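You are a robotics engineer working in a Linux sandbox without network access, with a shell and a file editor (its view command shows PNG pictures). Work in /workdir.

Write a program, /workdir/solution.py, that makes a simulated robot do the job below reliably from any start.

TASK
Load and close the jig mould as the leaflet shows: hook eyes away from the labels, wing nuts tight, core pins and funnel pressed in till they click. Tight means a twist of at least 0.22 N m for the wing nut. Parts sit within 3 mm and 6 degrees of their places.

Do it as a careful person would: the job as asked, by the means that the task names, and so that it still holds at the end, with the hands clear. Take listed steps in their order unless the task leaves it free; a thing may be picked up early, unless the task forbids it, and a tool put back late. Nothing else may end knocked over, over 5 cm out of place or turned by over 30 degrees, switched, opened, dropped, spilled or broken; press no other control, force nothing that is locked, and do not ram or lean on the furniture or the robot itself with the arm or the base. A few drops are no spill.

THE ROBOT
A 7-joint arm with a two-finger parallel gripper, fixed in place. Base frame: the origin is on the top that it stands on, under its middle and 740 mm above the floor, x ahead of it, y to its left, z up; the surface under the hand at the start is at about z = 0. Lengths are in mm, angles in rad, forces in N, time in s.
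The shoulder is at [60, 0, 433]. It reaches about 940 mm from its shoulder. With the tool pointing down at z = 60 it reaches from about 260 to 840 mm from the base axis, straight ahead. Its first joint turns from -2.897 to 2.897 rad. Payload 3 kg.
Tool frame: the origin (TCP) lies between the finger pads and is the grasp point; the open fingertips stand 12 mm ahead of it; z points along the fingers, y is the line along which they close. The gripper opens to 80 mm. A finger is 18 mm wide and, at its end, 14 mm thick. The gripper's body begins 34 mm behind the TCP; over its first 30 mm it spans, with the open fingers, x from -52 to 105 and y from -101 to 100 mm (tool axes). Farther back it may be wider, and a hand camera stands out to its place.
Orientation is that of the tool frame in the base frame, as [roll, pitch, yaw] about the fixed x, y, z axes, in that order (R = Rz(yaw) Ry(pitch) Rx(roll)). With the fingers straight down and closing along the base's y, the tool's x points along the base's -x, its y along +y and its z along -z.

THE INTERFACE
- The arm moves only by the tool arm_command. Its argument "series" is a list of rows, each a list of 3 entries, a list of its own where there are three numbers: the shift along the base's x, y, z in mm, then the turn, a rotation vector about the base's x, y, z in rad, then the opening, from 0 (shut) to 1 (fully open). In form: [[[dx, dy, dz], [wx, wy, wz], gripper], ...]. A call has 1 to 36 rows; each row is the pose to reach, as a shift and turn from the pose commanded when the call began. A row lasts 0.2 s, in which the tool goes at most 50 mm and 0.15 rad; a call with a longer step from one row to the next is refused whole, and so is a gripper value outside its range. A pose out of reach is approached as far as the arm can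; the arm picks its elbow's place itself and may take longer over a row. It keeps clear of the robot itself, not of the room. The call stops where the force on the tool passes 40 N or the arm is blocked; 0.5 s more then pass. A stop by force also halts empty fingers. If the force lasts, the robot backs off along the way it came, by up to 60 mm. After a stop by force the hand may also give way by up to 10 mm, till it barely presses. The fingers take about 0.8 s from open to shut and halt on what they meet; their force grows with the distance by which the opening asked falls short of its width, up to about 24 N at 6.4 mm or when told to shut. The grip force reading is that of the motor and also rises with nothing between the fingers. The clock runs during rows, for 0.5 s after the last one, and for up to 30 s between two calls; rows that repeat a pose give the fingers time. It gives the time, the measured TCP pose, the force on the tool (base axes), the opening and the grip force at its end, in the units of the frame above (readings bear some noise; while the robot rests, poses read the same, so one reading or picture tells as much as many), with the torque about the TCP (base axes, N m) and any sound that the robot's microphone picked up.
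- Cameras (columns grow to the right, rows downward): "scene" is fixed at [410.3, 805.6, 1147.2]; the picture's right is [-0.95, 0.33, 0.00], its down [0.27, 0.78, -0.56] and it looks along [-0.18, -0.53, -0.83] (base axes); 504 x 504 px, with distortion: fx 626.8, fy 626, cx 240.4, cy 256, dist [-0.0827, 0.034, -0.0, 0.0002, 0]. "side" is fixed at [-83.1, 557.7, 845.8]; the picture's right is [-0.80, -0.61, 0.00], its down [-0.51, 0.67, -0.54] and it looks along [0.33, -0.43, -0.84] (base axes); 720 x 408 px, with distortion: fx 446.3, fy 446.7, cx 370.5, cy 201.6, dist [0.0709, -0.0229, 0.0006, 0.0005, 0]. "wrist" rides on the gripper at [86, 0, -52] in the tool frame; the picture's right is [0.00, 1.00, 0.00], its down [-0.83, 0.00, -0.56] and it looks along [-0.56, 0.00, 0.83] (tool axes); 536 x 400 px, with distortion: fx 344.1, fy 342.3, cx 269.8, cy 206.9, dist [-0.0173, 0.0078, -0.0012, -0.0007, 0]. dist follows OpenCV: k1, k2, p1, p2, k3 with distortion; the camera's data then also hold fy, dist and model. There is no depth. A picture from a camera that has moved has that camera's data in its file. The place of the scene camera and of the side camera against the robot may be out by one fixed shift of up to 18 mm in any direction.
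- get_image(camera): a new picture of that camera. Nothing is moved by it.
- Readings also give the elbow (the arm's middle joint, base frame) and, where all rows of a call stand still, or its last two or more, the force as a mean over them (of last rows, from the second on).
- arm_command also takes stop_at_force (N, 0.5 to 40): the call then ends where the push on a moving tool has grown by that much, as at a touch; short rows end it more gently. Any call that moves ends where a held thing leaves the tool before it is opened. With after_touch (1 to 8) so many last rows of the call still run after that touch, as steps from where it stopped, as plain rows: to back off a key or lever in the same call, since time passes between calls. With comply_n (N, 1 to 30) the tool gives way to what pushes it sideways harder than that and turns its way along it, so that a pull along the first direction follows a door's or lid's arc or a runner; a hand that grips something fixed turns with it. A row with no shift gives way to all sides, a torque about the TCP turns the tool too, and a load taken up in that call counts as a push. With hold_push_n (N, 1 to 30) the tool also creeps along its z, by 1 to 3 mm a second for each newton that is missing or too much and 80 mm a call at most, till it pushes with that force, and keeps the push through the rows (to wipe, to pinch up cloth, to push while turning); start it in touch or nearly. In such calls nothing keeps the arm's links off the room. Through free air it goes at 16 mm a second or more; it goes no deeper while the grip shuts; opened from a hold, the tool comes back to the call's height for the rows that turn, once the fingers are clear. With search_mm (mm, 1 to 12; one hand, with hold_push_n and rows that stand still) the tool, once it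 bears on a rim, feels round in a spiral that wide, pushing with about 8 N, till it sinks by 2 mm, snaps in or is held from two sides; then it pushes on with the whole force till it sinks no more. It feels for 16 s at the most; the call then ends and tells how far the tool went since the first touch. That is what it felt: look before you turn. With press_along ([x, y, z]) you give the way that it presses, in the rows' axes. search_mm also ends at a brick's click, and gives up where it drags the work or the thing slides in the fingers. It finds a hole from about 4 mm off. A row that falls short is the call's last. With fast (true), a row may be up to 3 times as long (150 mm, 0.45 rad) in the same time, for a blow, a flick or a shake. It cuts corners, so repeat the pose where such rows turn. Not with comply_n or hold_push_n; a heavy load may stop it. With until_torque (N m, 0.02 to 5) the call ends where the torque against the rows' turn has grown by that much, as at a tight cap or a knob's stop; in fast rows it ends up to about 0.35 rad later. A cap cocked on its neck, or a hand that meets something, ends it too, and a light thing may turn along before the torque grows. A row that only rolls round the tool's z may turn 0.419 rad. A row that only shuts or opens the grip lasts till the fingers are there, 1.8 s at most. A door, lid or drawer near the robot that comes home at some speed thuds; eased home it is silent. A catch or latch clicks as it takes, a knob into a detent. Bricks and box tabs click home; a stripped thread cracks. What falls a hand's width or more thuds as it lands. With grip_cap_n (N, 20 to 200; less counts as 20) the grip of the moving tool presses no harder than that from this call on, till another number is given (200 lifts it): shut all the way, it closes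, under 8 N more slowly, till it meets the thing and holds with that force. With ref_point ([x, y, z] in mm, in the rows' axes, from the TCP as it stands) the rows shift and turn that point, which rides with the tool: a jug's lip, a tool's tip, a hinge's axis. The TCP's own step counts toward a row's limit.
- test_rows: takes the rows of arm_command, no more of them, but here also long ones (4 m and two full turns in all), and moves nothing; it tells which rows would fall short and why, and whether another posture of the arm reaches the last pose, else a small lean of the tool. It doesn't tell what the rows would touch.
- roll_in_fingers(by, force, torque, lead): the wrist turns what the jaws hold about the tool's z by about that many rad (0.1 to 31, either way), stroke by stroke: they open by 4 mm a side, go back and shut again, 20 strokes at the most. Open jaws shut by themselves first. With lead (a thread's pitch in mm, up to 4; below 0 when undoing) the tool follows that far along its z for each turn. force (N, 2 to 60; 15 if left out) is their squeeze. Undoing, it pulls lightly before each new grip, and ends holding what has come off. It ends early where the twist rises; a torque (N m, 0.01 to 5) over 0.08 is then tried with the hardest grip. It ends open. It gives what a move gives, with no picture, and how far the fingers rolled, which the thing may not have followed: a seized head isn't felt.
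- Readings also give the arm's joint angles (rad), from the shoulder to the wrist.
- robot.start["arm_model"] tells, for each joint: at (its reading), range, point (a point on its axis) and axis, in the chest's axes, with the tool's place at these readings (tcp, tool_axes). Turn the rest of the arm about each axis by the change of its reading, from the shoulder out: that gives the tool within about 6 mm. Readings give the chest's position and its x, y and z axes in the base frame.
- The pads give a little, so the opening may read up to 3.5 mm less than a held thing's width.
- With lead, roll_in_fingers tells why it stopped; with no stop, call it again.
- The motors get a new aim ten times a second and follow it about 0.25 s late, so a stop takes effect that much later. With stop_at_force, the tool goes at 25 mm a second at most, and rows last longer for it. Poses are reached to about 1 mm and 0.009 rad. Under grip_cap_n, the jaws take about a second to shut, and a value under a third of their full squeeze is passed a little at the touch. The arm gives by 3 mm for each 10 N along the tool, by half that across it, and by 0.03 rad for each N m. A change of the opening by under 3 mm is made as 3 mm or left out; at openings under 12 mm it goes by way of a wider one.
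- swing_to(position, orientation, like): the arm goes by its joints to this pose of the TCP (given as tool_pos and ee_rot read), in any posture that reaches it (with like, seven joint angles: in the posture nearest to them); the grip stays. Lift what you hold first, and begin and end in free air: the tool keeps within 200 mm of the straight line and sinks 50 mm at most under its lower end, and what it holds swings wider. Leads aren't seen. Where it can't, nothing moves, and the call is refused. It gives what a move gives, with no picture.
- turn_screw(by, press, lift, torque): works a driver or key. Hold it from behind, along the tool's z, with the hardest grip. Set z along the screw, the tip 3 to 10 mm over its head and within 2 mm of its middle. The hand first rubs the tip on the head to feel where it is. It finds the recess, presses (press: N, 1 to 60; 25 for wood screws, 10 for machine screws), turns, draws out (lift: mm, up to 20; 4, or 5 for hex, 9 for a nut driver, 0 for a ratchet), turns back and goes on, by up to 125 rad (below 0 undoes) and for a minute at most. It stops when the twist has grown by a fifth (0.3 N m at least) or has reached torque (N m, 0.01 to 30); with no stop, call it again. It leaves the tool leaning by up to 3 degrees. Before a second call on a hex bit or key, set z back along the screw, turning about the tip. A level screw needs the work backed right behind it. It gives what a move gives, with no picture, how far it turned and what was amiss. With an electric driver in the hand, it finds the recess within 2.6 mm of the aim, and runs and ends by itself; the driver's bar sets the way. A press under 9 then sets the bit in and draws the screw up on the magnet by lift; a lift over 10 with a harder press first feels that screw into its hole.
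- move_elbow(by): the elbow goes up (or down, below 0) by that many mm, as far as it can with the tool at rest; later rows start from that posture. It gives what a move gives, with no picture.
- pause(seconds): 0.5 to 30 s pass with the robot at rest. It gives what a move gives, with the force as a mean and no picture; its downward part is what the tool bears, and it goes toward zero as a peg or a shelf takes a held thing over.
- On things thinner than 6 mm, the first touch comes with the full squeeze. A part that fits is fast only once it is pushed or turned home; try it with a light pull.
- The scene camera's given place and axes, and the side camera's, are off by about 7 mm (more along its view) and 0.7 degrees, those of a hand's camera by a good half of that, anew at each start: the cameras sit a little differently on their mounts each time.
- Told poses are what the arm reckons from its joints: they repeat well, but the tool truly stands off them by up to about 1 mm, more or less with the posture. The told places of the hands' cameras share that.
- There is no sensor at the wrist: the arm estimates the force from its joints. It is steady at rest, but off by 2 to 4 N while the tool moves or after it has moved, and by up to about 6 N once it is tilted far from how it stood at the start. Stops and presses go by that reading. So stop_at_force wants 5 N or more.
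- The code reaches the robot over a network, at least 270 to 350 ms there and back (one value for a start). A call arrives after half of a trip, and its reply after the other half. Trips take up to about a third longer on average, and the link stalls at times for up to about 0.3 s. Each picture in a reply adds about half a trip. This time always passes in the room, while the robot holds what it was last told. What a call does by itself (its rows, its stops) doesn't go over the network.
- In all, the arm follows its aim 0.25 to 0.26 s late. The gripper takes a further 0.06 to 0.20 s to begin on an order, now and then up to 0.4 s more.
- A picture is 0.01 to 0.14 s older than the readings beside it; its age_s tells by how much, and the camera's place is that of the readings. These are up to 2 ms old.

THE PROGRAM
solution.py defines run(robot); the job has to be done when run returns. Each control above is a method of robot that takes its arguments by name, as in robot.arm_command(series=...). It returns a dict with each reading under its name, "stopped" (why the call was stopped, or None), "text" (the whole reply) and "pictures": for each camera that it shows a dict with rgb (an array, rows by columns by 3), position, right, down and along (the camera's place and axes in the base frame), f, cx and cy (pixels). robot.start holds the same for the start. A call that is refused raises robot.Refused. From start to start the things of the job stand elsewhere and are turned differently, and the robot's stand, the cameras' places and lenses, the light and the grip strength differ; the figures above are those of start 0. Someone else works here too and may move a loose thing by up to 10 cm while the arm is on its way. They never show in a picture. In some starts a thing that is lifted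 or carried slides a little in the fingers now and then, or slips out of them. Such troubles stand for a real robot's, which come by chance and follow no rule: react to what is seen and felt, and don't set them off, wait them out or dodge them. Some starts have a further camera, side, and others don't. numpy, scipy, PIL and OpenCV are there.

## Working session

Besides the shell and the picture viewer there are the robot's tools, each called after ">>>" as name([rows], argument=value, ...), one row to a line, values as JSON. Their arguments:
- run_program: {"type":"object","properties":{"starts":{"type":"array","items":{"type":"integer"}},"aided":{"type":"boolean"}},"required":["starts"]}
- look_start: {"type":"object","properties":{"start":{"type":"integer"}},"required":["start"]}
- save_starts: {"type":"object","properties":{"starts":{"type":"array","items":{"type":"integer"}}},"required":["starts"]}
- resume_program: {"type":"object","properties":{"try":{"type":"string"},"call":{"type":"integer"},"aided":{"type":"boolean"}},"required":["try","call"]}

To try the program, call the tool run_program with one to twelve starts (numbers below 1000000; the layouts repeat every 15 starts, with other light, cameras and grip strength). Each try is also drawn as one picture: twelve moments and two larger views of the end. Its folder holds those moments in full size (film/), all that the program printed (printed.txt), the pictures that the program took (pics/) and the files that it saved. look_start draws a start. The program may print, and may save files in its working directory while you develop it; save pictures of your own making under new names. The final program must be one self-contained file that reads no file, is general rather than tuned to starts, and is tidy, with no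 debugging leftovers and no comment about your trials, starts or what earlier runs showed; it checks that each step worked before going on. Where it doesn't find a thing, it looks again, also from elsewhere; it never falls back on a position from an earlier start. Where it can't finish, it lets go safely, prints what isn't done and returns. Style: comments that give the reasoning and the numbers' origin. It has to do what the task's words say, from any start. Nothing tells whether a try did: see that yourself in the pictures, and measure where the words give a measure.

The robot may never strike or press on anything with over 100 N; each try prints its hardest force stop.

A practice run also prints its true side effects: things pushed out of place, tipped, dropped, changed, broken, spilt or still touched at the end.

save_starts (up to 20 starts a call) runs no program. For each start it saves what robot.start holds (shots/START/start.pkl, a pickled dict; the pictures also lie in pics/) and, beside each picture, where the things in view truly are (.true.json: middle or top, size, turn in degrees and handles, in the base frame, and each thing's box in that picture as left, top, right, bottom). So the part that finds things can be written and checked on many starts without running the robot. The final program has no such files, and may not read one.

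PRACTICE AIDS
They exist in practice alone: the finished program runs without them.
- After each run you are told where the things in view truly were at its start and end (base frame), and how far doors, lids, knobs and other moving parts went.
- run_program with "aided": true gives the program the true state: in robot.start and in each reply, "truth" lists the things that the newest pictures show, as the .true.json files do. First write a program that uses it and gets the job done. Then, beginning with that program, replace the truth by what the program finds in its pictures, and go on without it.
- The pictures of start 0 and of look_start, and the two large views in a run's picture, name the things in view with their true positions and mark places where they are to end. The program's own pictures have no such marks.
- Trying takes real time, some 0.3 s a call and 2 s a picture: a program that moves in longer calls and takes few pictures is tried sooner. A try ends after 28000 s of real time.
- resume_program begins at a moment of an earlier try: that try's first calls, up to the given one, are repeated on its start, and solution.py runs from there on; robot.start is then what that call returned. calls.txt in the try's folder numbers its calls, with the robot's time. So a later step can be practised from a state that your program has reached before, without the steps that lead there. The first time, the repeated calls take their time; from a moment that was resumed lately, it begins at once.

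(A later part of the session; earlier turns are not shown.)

View /workdir/view/m1.png

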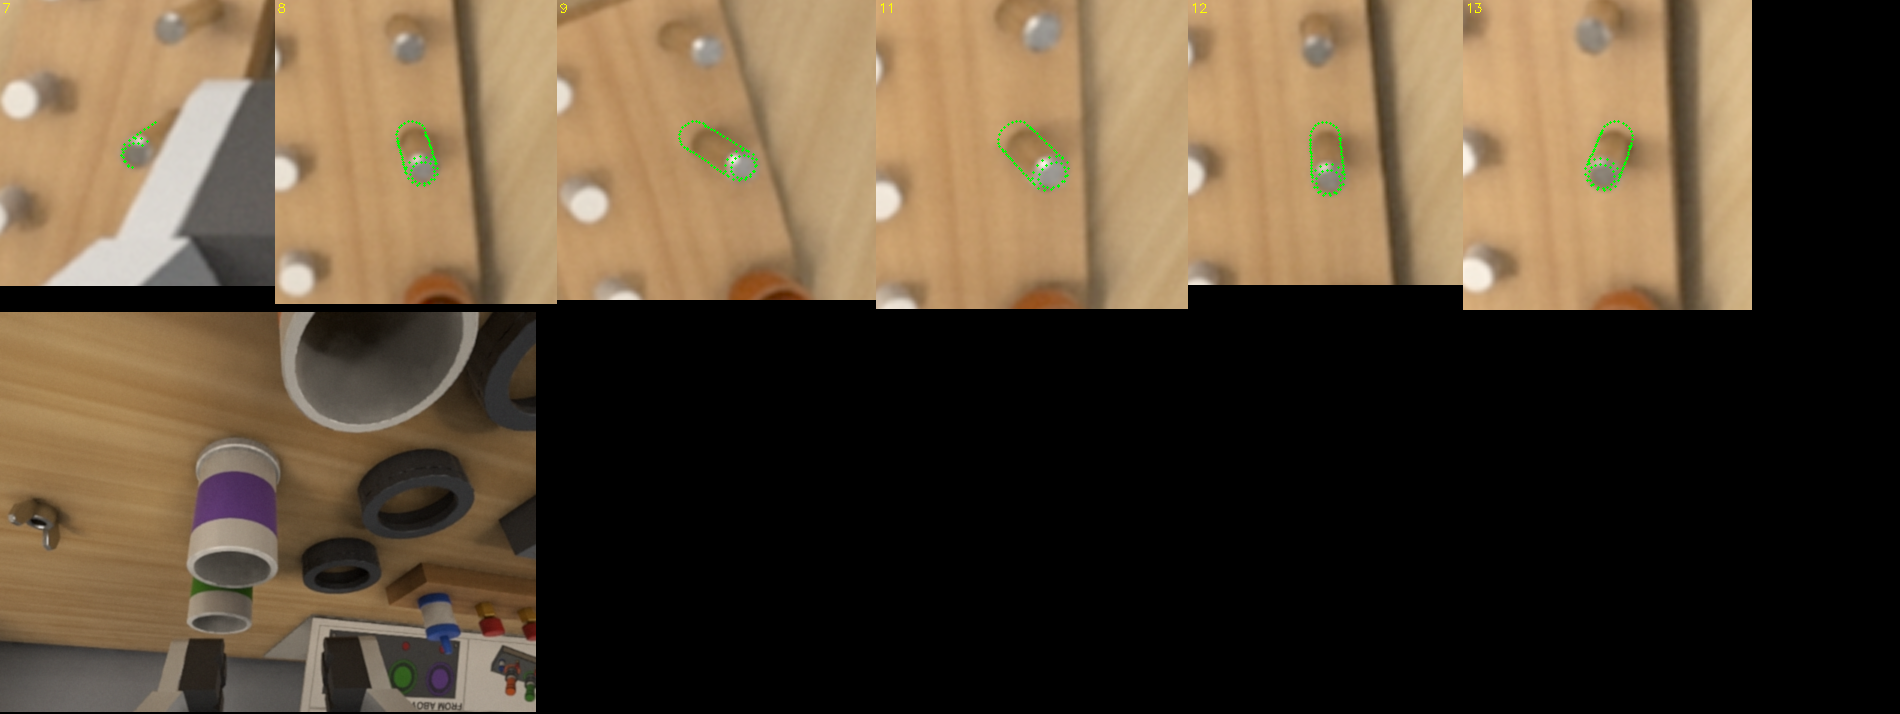

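```bash
cd /workdir; ls; ls src dev | head -150; wc -l src/*; cat src/e_bench.py
```

```text
dev
log.txt
pics
runs
shots
solution.py
src
start0
view
dev:
base0.py
base1.py
build.sh
cal.pk
cam.py
cand1.py
ctl.py
d5.py
dbg.py
drop.py
e1.py
e2.py
e3.py
ed.py
ev.sh
fit2.py
fit3.py
fit4.py
fit5.py
fitbase.py
fitbase2.py
geo.py
kin.py
leaf.py
lg.sh
log.txt
mont.py
off.py
off2.py
off3.py
p1.py
p2.py
p3.py
p4.py
pv.py
res.sh
seg.sh
src_bak_049
src_pre
t1.py
t10.py
t11.py
t12.py
t13.py
t14.py
t15.py
t16.py
t17.py
t18.py
t19.py
t2.py
t20.py
t21.py
t22.py
t23.py
t24.py
t25.py
t26.py
t27.py
t28.py
t29.py
t3.py
t30.py
t31.py
t32.py
t33.py
t34.py
t35.py
t36.py
t37.py
t38.py
t39.py
t4.py
t40.py
t41.py
t42.pk
t42.py
t43.py
t44.py
t45.py
t45.txt
t45b.txt
t46.py
t47.py
t48.pk
t48.py
t49.py
t5.py
t50.py
t51.out
t51.py
t52.py
t53.py
t6.py
t7.py
t8.py
t9.py
t_prec.py
t_tour.py
topng.py
tour.py
vz.py
wrap.py
x0.npy
x1.npy

src:
a_geometry.py
b_shapes.py
c_vision.py
d_arm.py
e_bench.py
f_hands.py
g_job.py
   177 src/a_geometry.py
   212 src/b_shapes.py
   428 src/c_vision.py
   303 src/d_arm.py
   482 src/e_bench.py
   497 src/f_hands.py
   539 src/g_job.py
  2638 total
# ----------------------------------------------------------------------------------------------
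# What stands where
# ----------------------------------------------------------------------------------------------

# The wrist camera's told pose on the hand: it looks 0.597 rad away from the fingers' direction.
TOLD_MOUNT = pose(86.2, 0, -51.9) @ turn([0, -0.597, 0]) @ pose(yaw=PI / 2)
# The hand behind the fingers: its body in two steps, the box on its back, the camera and the wrist.
HAND = boxes((-22, 22, -101, 101, -60, -34), (-32, 32, -101, 101, -100, -50), (-52, -28, -17, 17, -78, -44),
             (22, 105, -16, 16, -66, -34), (-46, 46, -46, 46, -220, -100))
# The robot's own plate, which hangs over the table, and its column with the 30 mm that the controller keeps.
STAND = boxes((-200, 149, -130, 220, 75, 100), (-10, 162, -60, 60, 115, 430), (-10, 135, -100, 100, 115, 430))
CARRY = 115  # at this height every load passes over the studs and nuts, and the arm still reaches its own foot


def finger_boxes(opening, tip=12):
    return np.vstack([boxes((-9, 9, *sorted((side * opening / 2, side * (opening / 2 + out))), z0, z1))
                      for side in (-1, 1) for out, z0, z1 in ((14.5, -6, tip), (20, -16, -6), (27, -34, -16))])


def raised(place):
    """The tool pose at the carrying height, or higher where it leans so that the camera hangs low."""
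    return at_height(place, max(CARRY, 90 + place[2, 3] - lowest(place, HAND)))


class Thing:
    """Something on the table. Once it is in the mould, `seat` is its pose in the mould's frame.

    A `fallen` part may lie anyhow; while it is `astray`, its place is only where it was last known.
    """

    def __init__(self, name, shape, place):
        self.name, self.shape, self.place, self.home = name, shape, place, place
        self.seat, self.fallen, self.astray = None, False, False
        self.origin, self.parted = place, None  # where the hand last took it, and where it lost it
        self.trials = 0  # how often it was sought since it was last picked up

    @property
    def middle(self):
        return apply(self.place, self.shape.middle)


class Bench:
    """The things on the table as the camera has found them, and what the hand holds."""

    def __init__(self, robot, arm):
        self.robot, self.arm, self.mount, self.wood = robot, arm, TOLD_MOUNT, None
        self.things, self.views, self.mould, self.held, self.in_hand = [], [], None, None, None
        self.ghosts = []  # places at which a fallen part seemed to lie, but the fingers found nothing
        self.strangers = np.zeros((0, 4, 3))  # boxes round whatever else stands near

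    def look(self, without=None):
        picture = self.robot.get_image(camera="wrist")["pictures"]["wrist"]
        camera = pose(*picture["position"])
        axes = np.array([picture[axis] for axis in ("right", "down", "along")]).T
        camera[:3, :3] = Rotation.from_matrix(axes).as_matrix()
        tool = camera @ inverse(TOLD_MOUNT)
        self.arm.error = tool[:3, 3] - self.arm.reading["tool_pos"]
        if self.held:
            self.held.place = tool @ self.in_hand
        return View(picture, tool, self.arm.width, self.mount, self.wood, self.located(without))

    def located(self, *but):
        return [thing for thing in self.things if not thing.astray and thing not in but]

    def loose(self, name):
        return [thing for thing in self.things if thing.name == name and thing.seat is None]

    def seated(self, name=None):
        return [thing for thing in self.things if thing.seat is not None and name in (None, thing.name)]

    def seat(self, thing, seat):
        thing.seat, thing.place = seat, self.mould.place @ seat

    # --- room for the hand

    def obstacles(self, *but):
        return np.vstack([STAND] + [moved(thing.place, thing.shape.boxes) for thing in self.located(self.held, *but)])

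    def clear(self, path):
        """Whether the hand and its load pass everything that is known by 2 mm or more."""
        load = [moved(self.in_hand, self.held.shape.boxes)] if self.held else []
        solids, obstacles = np.vstack([HAND, finger_boxes(self.arm.width), *load]), self.obstacles()
        return all(gap(moved(place, solids), obstacles) > 2 for place in between(path[0], path, 25))

    def travel(self, goal, then=()):
        self.arm.travel(goal, then, self.clear, 30 if self.held else 40)

    def travel_over(self, thing):
        """Stand above a part in the mould, with the fingers closing along the mould or as nearly so as may be."""
        self.arm.rise(CARRY)
        overs = [hand(*thing.middle[:2], CARRY, yaw_of(self.mould.place) + half + aside)
                 for aside in (0, 0.5, -0.5) for half in (-PI / 2, PI / 2)]
        for over in sorted(overs[:2], key=lambda over: np.linalg.norm(turn_between(self.arm.place, over))) + overs[2:]:
            with contextlib.suppress(NoWay):
                return self.travel(over)
        raise NoWay(f"no way to look at the {thing.name}")

    def free_spots(self):
        """The roomiest spots in easy reach, so near the things' first places that the table is known there."""
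        homes = np.array([thing.home[:2, 3] for thing in self.things if thing.shape is not LEAFLET])
        solids, azimuth = np.vstack([self.obstacles(), self.strangers]), to_polar(self.mould.place)[1]
        spots = [from_polar([radius, azimuth + aside, 0, 0, 0, 0])[:2, 3] for radius in range(320, 561, 40)
                 for aside in np.arange(-1.5, 1.5, 0.1)]
        rated = [(min(130, gap(boxes((x - 1, x + 1, y - 1, y + 1, 0, 20)), solids))
                  - 0.03 * distance(pose(x, y), self.arm.place), x, y)
                 for x, y in spots if np.linalg.norm(homes - (x, y), axis=1).min() < 120]
        return [(x, y) for room, x, y in sorted(rated, reverse=True)[:8] if room > 40]

    # --- looking round

    def look_down_at(self, x, y):
        """A picture of that spot from 330 mm, above the leaflets; None if the arm cannot get there.

        The camera looks straight down, except far out, where the arm's reach ends.
        """
        radius, azimuth = to_polar(pose(x, y))[:2]
        for lean in np.clip((820 - radius) / 300, 0, 1) * np.array([0.597, 0.3, 0]):
            camera = hand(0, 0, 330, 0, lean) @ TOLD_MOUNT
            ahead = camera[0, 3] - camera[2, 3] * camera[0, 2] / camera[2, 2]
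            try:
                self.climb()
                self.travel(from_polar([max(radius, 315) - ahead, azimuth, 330, azimuth, 0, lean]))
                return self.look()
            except NoWay:
                continue
        return None

    def climb(self):
        """Come up to the height of the survey, away from the column and from the leaflet."""
        azimuth = to_polar(self.arm.place)[1]
        for aside in (0, 0.4, -0.4, 0.8, -0.8):
            goal = from_polar([350, azimuth + aside, CARRY, azimuth + aside, 0, 0])
            if self.arm.height < 250 and self.clear([goal, at_height(goal, 330)]):
                with contextlib.suppress(NoWay):
                    self.travel(goal, [at_height(goal, 330)])
                    self.arm.go(at_height(goal, 330))
        self.arm.rise(330, 40)

    def descend(self):
        """Come down to the carrying height where there is room."""
        azimuth = to_polar(self.mould.place)[1]
        for aside in (0, 0.4, -0.4, 0.8, -0.8):
            goal = from_polar([350, azimuth + aside, CARRY, azimuth + aside, 0, 0])
            if self.clear([at_height(goal, 330), goal]) and gap(moved(goal, HAND), self.strangers) > 30:
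                with contextlib.suppress(NoWay):
                    self.travel(at_height(goal, 300), [goal])
                    return self.arm.go(goal)
        raise Trouble("no room to bring the hand down")

    def views_of(self, spots):
        """Pictures of the spots, taken in one sweep round the robot from its nearer end."""
        spots = sorted(spots, key=lambda spot: to_polar(pose(*spot))[1])
        ends = [abs(to_polar(pose(*spot))[1] - to_polar(self.arm.place)[1]) for spot in (spots[0], spots[-1])]
        views = [self.look_down_at(*spot) for spot in (spots if ends[0] <= ends[1] else spots[::-1])]
        return [view for view in views if view]

    def views_round(self, spot):
        """Up to three pictures of a spot from close by, each from another side."""
        views, arm = [], self.arm
        radius, azimuth = to_polar(pose(*spot[:2]))[:2]
        yaws = list(yaw_of(arm.place) + np.arange(0, 2 * PI, PI / 4))
        while yaws and len(views) < 3:
            yaws.sort(key=lambda yaw: abs(wrapped(yaw - yaw_of(arm.place))))
            with contextlib.suppress(NoWay):
                self.travel(from_polar([np.clip(radius, 225, 720), azimuth, CARRY + 25, yaws.pop(0), 0, 0]))
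                views.append(self.look())
        return views

    def sightings(self, kind, views):
        """The poses at which the views show a kind of thing that is not yet known, the surest first."""
        found, height = [], kind.height
        for view in views:
            eye = view.camera[:3, 3]
            for score, place in view.search(kind, height, view.middle(), 380):
                top = apply(place, kind.rings[0][1].mean(0))
                behind = (eye + (top - eye) * (eye[2] + 2) / (eye[2] - top[2]))[None]
                taller = [thing for thing in self.located() if thing.place[2, 3] + thing.shape.top > height + 3
                          and not (thing.shape is HOLDER and kind.shape in IN_HOLES)]
                if not any(thing.shape.hides(apply(back, behind), apply(back, eye), 2)[0]
                           for thing in taller for back in [inverse(thing.place)]):
                    found.append((score, place))
        # What stands at the height that was assumed is seen at the same place from elsewhere.
        ranked = []
        for score, place in found:
            others = [other for other, there in found if there is not place and distance(there, place) < 4]
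            # A dowel's shank mirrors the wood round it, so three faint sightings of one count as well.
            faint = kind.shape is DOWEL and sum(other > 0.35 for other in others) > 1
            if score > (0.38 if faint else 0.48) and to_polar(place)[0] < 880:
                ranked.append((score + 0.3 * max(others, default=0), place))
        places = []
        for _, place in sorted(ranked, key=lambda sighting: -sighting[0]):
            if all(distance(place, other) > 18 for other in places + [thing.place for thing in self.loose(kind.name)]):
                places.append(place)
        return places

    def enter(self, wanted, views):
        """Add the things that the views show, up to the wanted numbers. Tells whether all are known."""
        for name, count in wanted.items():
            missing = count - len(self.loose(name))
            if missing > 0:
                self.things += [Thing(name, KINDS[name].shape, place)
                                for place in self.sightings(KINDS[name], views)[:missing]]
        return all(len(self.loose(name)) == count for name, count in wanted.items())

    def find_mould(self):
        """Look round the robot till the mould's base is seen, and calibrate the camera on the way."""
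        views = []
        sweeps = (320, (-90, -55, -20, 15, 50)), (580, range(-100, 61, 27)), (380, (-160, -125, 85, 120, 155))
        for radius, degrees in sweeps:
            views += self.views_of([AXIS + radius * np.array([np.cos(a), np.sin(a)]) for a in np.radians(degrees)])
            # Most of what is seen is the table's top; all tints are judged against its colour.
            self.wood = np.median([chroma(view.image[::4, ::4]) for view in views], (0, 1, 2))
            for view in views:
                view.wood = self.wood
            self.mount = calibrate(views, TOLD_MOUNT)
            if self.enter({"mould base": 1}, views):
                self.mould = self.things[0]
                return views
        raise Trouble("the mould's base was not found")

    def find_mould_again(self):
        """Seek the mould round its last place, by its cover once that is on."""
        top = self.uppermost()
        for x, y in ((0, 0), (0, 90), (-110, 40), (110, 40)):
            view = self.look_down_at(*apply(self.mould.place, (x, y, 0))[:2])
            if view is None:
                continue
            if self.fit_mould(view) > 0.4:
                return
            view.things = []
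            for score, place in view.search(KINDS[top.name], top.place[2, 3], top.place[:2, 3], 150)[:1]:
                if score > 0.35:
                    self.move_mould(at_height(place, 0))
                    self.mould.home = self.mould.place
                    return
        raise Trouble("the mould was not found again")

    def survey(self, wanted):
        """Find the wanted loose things anew: round the mould first, then further out, then by the robot."""
        first = self.mould is None
        views = self.find_mould() if first else self.find_mould_again() or []
        former = [thing for name in wanted for thing in self.loose(name) if thing.astray or not thing.fallen]
        self.things = [thing for thing in self.things if thing not in former]
        rounds = [[(-290, -60), (-290, 120), (0, 190), (280, 100), (280, -60)],
                  [(-430, -150), (-450, 50), (-330, 270), (-130, 60), (130, 60), (330, 270), (450, 50), (430, -170)]]
        for spots in rounds:
            views += self.views_of(apply(self.mould.place, [(*spot, 0) for spot in spots])[:, :2])
            if first and spots is rounds[0]:
                self.mount = calibrate(views, self.mount, [(BASE, self.mould.place)])
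                self.enter({"leaflet": 1}, views)
            if self.enter(wanted, views):
                break
        self.views = views
        self.enter_rack(views)
        self.enter_holder()
        # What is no longer found may have been knocked over; it is sought from close by when its turn comes.
        former.sort(key=lambda old: -min([distance(old.place, new.place) for new in self.loose(old.name)], default=0))
        for thing in former:
            if len(self.loose(thing.name)) < wanted[thing.name]:
                self.things.append(thing)
                self.lose(thing)
        if first:
            self.enter_strangers(views)
        self.descend()

    def enter_holder(self):
        """The pins wait in a row along one side of their holder, the funnel on the other."""
        pins, funnels = ([thing.place[:2, 3] for thing in self.loose(name) if not thing.fallen]
                         for name in ("core pin", "funnel"))
        if len(pins) == 4 and funnels:
            middle = np.mean(pins, 0)
            along, across = np.linalg.svd(pins - middle)[2]
            place = pose(*middle + across * np.dot(funnels[0] - middle, across) / 2, 0, np.arctan2(along[1], along[0]))
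            self.things = [thing for thing in self.things if thing.shape is not HOLDER]
            self.things.append(Thing("holder", HOLDER, place))

    def enter_rack(self, views):
        """The hooks' rack lies under any hook that waits, in one of four ways."""
        hooks = [hook for hook in self.loose("hook") if not hook.fallen]
        places = [at_height(hook.place @ pose(-x), 0) for hook in hooks[:1] for x in POCKETS]
        fits = [(support * len(view.visible_edges(RACK, place)), place) for view in views for guess in places
                for place, support in [view.fit(RACK, guess, [3, 3, 0, 0, 0, 0.03])]]
        if fits:
            place = max(fits, key=lambda fit: fit[0])[1]
            if not self.loose("rack"):
                self.things.append(Thing("rack", RACK, place))
            self.loose("rack")[0].place = place

    def enter_strangers(self, views):
        """Put boxes round the spots near the parts through which no view sees the table's wood."""
        parts = np.array([thing.place[:2, 3] for thing in self.things if thing.name != "leaflet"])
        spots = dots(*(np.arange(low - 200, high + 200, 15) for low, high in zip(parts.min(0), parts.max(0))), 0)
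        spots = spots[np.linalg.norm(spots[:, None, :2] - parts, axis=2).min(1) < 200]
        for middle, *edges in self.obstacles():
            flat = np.array([edge * (1, 1, 0) for edge in edges if np.hypot(*edge[:2]) > 1])
            along = np.abs((spots - middle) @ unit(flat).T) - np.linalg.norm(flat, axis=1)
            spots = spots[along.max(1) > 45]
        heights = np.zeros(len(spots))
        standing = np.ones(len(spots), bool)
        for z in (10, 50, 90, 130):
            shown, free = np.zeros(len(spots), bool), np.zeros(len(spots), bool)
            for view in views:
                shows = view.shows(spots + (0, 0, z))
                shown |= shows
                free |= shows & (view.likeness(("wood", ring(4, z)), np.c_[spots, heights * 0]) > 0.3)
            standing &= ~free & (shown | (z > 10))
            heights[standing] = z + 30
        self.strangers = boxes(*[(x - 8, x + 8, y - 8, y + 8, 0, top) for (x, y, _), top in zip(spots, heights) if top])

    # --- parts that have fallen

    def lose(self, thing):
        if thing is self.held:
            thing.place, self.held = self.arm.place @ self.in_hand, None
        if thing.parted is None:
            thing.parted = thing.middle
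        thing.seat, thing.fallen, thing.astray = None, True, True

    def refute(self, thing):
        """Note that the fallen part could not be taken where it seemed to lie."""
        self.ghosts.append(thing.middle)
        self.lose(thing)

    def find_again(self, thing, seat):
        """Seek a part that has gone astray: where it was last, and round about unless it is plainly there."""
        self.arm.rise(CARRY)
        self.arm.grip(80)
        spots = [thing.middle, thing.parted, apply(thing.origin, thing.shape.middle),
                 *(thing.parted + ring(135, 0, count=6))]
        score, place, seen = 0.2, None, []
        for spot in spots:
            if any(np.hypot(*(spot - other)[:2]) < 40 for other in seen):
                continue
            seen.append(spot)
            views = self.views_round(spot)
            if self.back_in_hole(thing, views):
                thing.place, thing.fallen, thing.astray = thing.home, False, False
                return
            in_seat = [self.mould.place @ seat @ pose(z=up) for up in (0, 3, 6, 9)]
            for sighting in seek_fallen(thing.name, views, spot, 85, in_seat) if len(views) > 1 else ():
                if sighting[0] > score and self.may_lie(thing, sighting[1]):
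                    score, place = sighting
            if score > (0.48 if FALLEN[thing.name][0] == "pale" else 0.85):  # no mere likeness scores so high
                break
        if place is None:
            raise Lost(f"the {thing.name} was not found again")
        thing.place, thing.astray = place, False

    def back_in_hole(self, thing, views):
        """Whether two views show the part standing in the holder as it did at first."""
        return thing.shape in IN_HOLES and sum(
            score > 0.45 and distance(place, thing.home) < 4 for view in views
            for score, place in view.search(KINDS[thing.name], thing.home[2, 3], thing.home[:2, 3], 5, most=1)) > 1

    def may_lie(self, thing, place):
        """Whether a sighting can be the part: it rests on something, is no other part, and was not tried in vain."""
        middle = apply(place, thing.shape.middle)
        bearers = np.vstack([self.obstacles(thing)[len(STAND):], self.strangers])
        if thing.shape.foot(place) > 8 and gap(moved(place, thing.shape.boxes), bearers) > 6:
            return False
        for other in self.located():
            if other.shape in (thing.shape, DOWEL, PIN, NUT) and np.hypot(*(other.middle - middle)[:2]) < 6 \
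                    and abs(other.middle - middle)[2] < other.shape.size + 2:
                return False
        # A pin on its head looks much like one that stands in a hole.
        holes = [thing.home, *(self.mould.place @ pose(x + PIN_X, PIN_Y) for x in POCKETS)]
        if thing.shape is PIN and place[2, 2] > 0.8 and all(np.hypot(*(hole - place)[:2, 3]) > 4 for hole in holes):
            return False
        return sum(np.linalg.norm(middle - ghost) < 6 for ghost in self.ghosts) < 3

    # --- measuring from close by

    def measure(self, thing, reach=12):
        """Measure a loose thing anew. Tells whether it is still within reach of where it was."""
        view, twist = self.look(without=thing), 0.3 * bool(KINDS[thing.name].period)
        if thing.fallen:
            if view.shown(thing.shape, thing.place) < 0.7:  # it lies behind something
                return True
            score, place = refine(thing.name, thing.place, [view], [1, 1, 0, 0, 0, 1 / thing.shape.size])
            found = score > 0.15
        else:
            place, support = view.locate(thing.shape, thing.place, reach, twist, [3, 3, 0, 0, 0, twist / 4])
            found = support > (0.3 if distance(place, thing.place) < 2 else 0.45)  # in the shade its edges are faint
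        if found:
            thing.place = place
        return found

    def follow(self, thing, riders, reach):
        """Measure a thing that is slid about, and move what lies on it along."""
        self.arm.grip(80)
        view = self.look(without=thing)
        place, support = view.locate(thing.shape, thing.place, reach, reach / 50, [2, 2, 0, 0, 0, 0.03])
        if support < 0.3:
            raise Lost(f"the {thing.name} is not where it was")
        if thing.shape is RACK:  # its long rails do not show a shift along them
            place = place @ pose(-(inverse(thing.place) @ place)[0, 3])
        for member in (*riders, thing):
            member.place = place @ inverse(thing.place) @ member.place

    def measure_mould(self, view, reach=20):
        """Measure the mould anew. Tells whether it is still within reach of where it was."""
        before, top = self.mould.place, self.uppermost()
        if self.fit_mould(view) > 0.4:
            return True
        place, _ = view.locate(top.shape, top.place, reach, 0.1, [2, 2, 0, 0, 0, 0.03], top)
        self.move_mould(at_height(place, before[2, 3]))
        if self.fit_mould(view) > 0.45:
            return True
        self.move_mould(before)
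        return False

    def uppermost(self):
        return (self.seated("cover") or [self.mould])[0]

    def fit_mould(self, view):
        """Fit the base together with all that is seated in it, and give the share of edges explained.

        Among so many parallel edges a fit goes astray from 2 mm off, so it begins with the best pose on a lattice.
        """
        members = [(self.mould, np.eye(4))]
        members += [(thing, thing.seat) for thing in self.seated() if thing.shape in (COVER, INSERT)]
        edges = np.vstack([np.c_[apply(seat, part[:, :3]), part[:, 3:] @ seat[:3, :3].T] for thing, seat in members
                           for part in [view.visible_edges(thing.shape, thing.place, thing)]])
        if len(edges) < 6:
            return 0.0
        pivot, steps = edges[:, :3].mean(0) * (1, 1, 0), np.arange(-6, 6.1, 0.75)
        moves = dots(steps, steps, np.linspace(-0.03, 0.03, 5))
        places = self.mould.place @ pose(*pivot) @ np.array([pose(x, y, 0, yaw) for x, y, yaw in moves]) @ pose(*-pivot)
        scores = view.agreement(edges[::len(edges) // 150 + 1], places, 1.5)
        start = places[np.argmax(scores - 0.004 * np.linalg.norm(moves * (1, 1, 100), axis=1))]
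        sights = [(view, thing.shape, lambda change, seat=seat: adjusted(start, change) @ seat, thing)
                  for thing, seat in members]
        change, support = fit_edges(sights, [3, 3, 0.6, 0.003, 0.003, 0.02], (4, 3, 2, 1.5, 1.5))
        counts = [len(view.visible_edges(shape, placing(change), but)) for _, shape, placing, but in sights]
        support = np.dot(support, counts) / max(sum(counts), 1)
        if support > 0.4:
            self.move_mould(adjusted(start, change))
        return support

    def move_mould(self, place):
        """It stands on the table, whose height the arm knows to about 1 mm."""
        self.mould.place = pose(*place[:2, 3], np.clip(place[2, 3], -1.2, 1.2), yaw_of(place))
        for thing in self.seated():
            thing.place = self.mould.place @ thing.seat

    def measure_held(self, view):
        """Find the load's pose in the hand, and give the share of its edges that is explained.

        It is taken to be where it was, unless a slide or a turn between the pads fits clearly better.
        """
        thing = self.held

        def fitted(start, doubt):
            sight = view, thing.shape, lambda change: adjusted(view.tool, change) @ start, thing
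            change, support = fit_edges([sight], doubt, (4, 2.5, 1.5, 1.5))
            return support[0], adjusted(np.eye(4), change) @ start

        def oddness(in_hand):
            """A part seen end on looks alike when it is turned and when it is shifted; the lesser move is believed."""
            return 0.01 * distance(in_hand, self.in_hand) + 0.6 * np.linalg.norm(turn_between(in_hand, self.in_hand))

        support, in_hand = fitted(self.in_hand, [0.6, 0.3, 0.4, 0.008, 0.012, 0.008])
        # A hook is held at the very tips: it cannot slide far along the fingers and still be there.
        depths, depth_doubt = (np.arange(-1, 2.1), 0.4) if thing.shape is HOOK else (np.arange(-5, 14.1), 1.5)
        slides = np.array([pose(x, 0, z) @ turn([0, pitch, 0]) @ self.in_hand for x in np.arange(-16, 16.1)
                           for z in depths for pitch in np.arange(-0.42, 0.43, 0.07)])
        edges = view.visible_edges(thing.shape, thing.place, thing)
        if len(edges) < 6:
            return 0.0
        scores = view.agreement(edges[::len(edges) // 90 + 1], view.tool @ slides, 1.5).reshape(-1, 13)
        level = slides.reshape(-1, 13, 4, 4)[np.argsort(-scores[:, 6])[:9:3], 6]
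        merit = support - oddness(in_hand) + 0.06
        for slide in (*level, *slides[np.argsort(-scores.ravel())[:40:8]]):
            other_support, other = fitted(slide, [1.5, 0.3, depth_doubt, 0.01, 0.04, 0.01])
            # A slide along the line of sight hardly shows, so a better fit is no evidence of one.
            pixels = view.project(edges, view.tool @ np.array([self.in_hand, other]))[0]
            if other_support - oddness(other) > merit and np.linalg.norm(pixels[0] - pixels[1], axis=1).mean() > 3:
                merit, support, in_hand = other_support - oddness(other), other_support, other
        self.in_hand, thing.place = in_hand, view.tool @ in_hand
        return support
```

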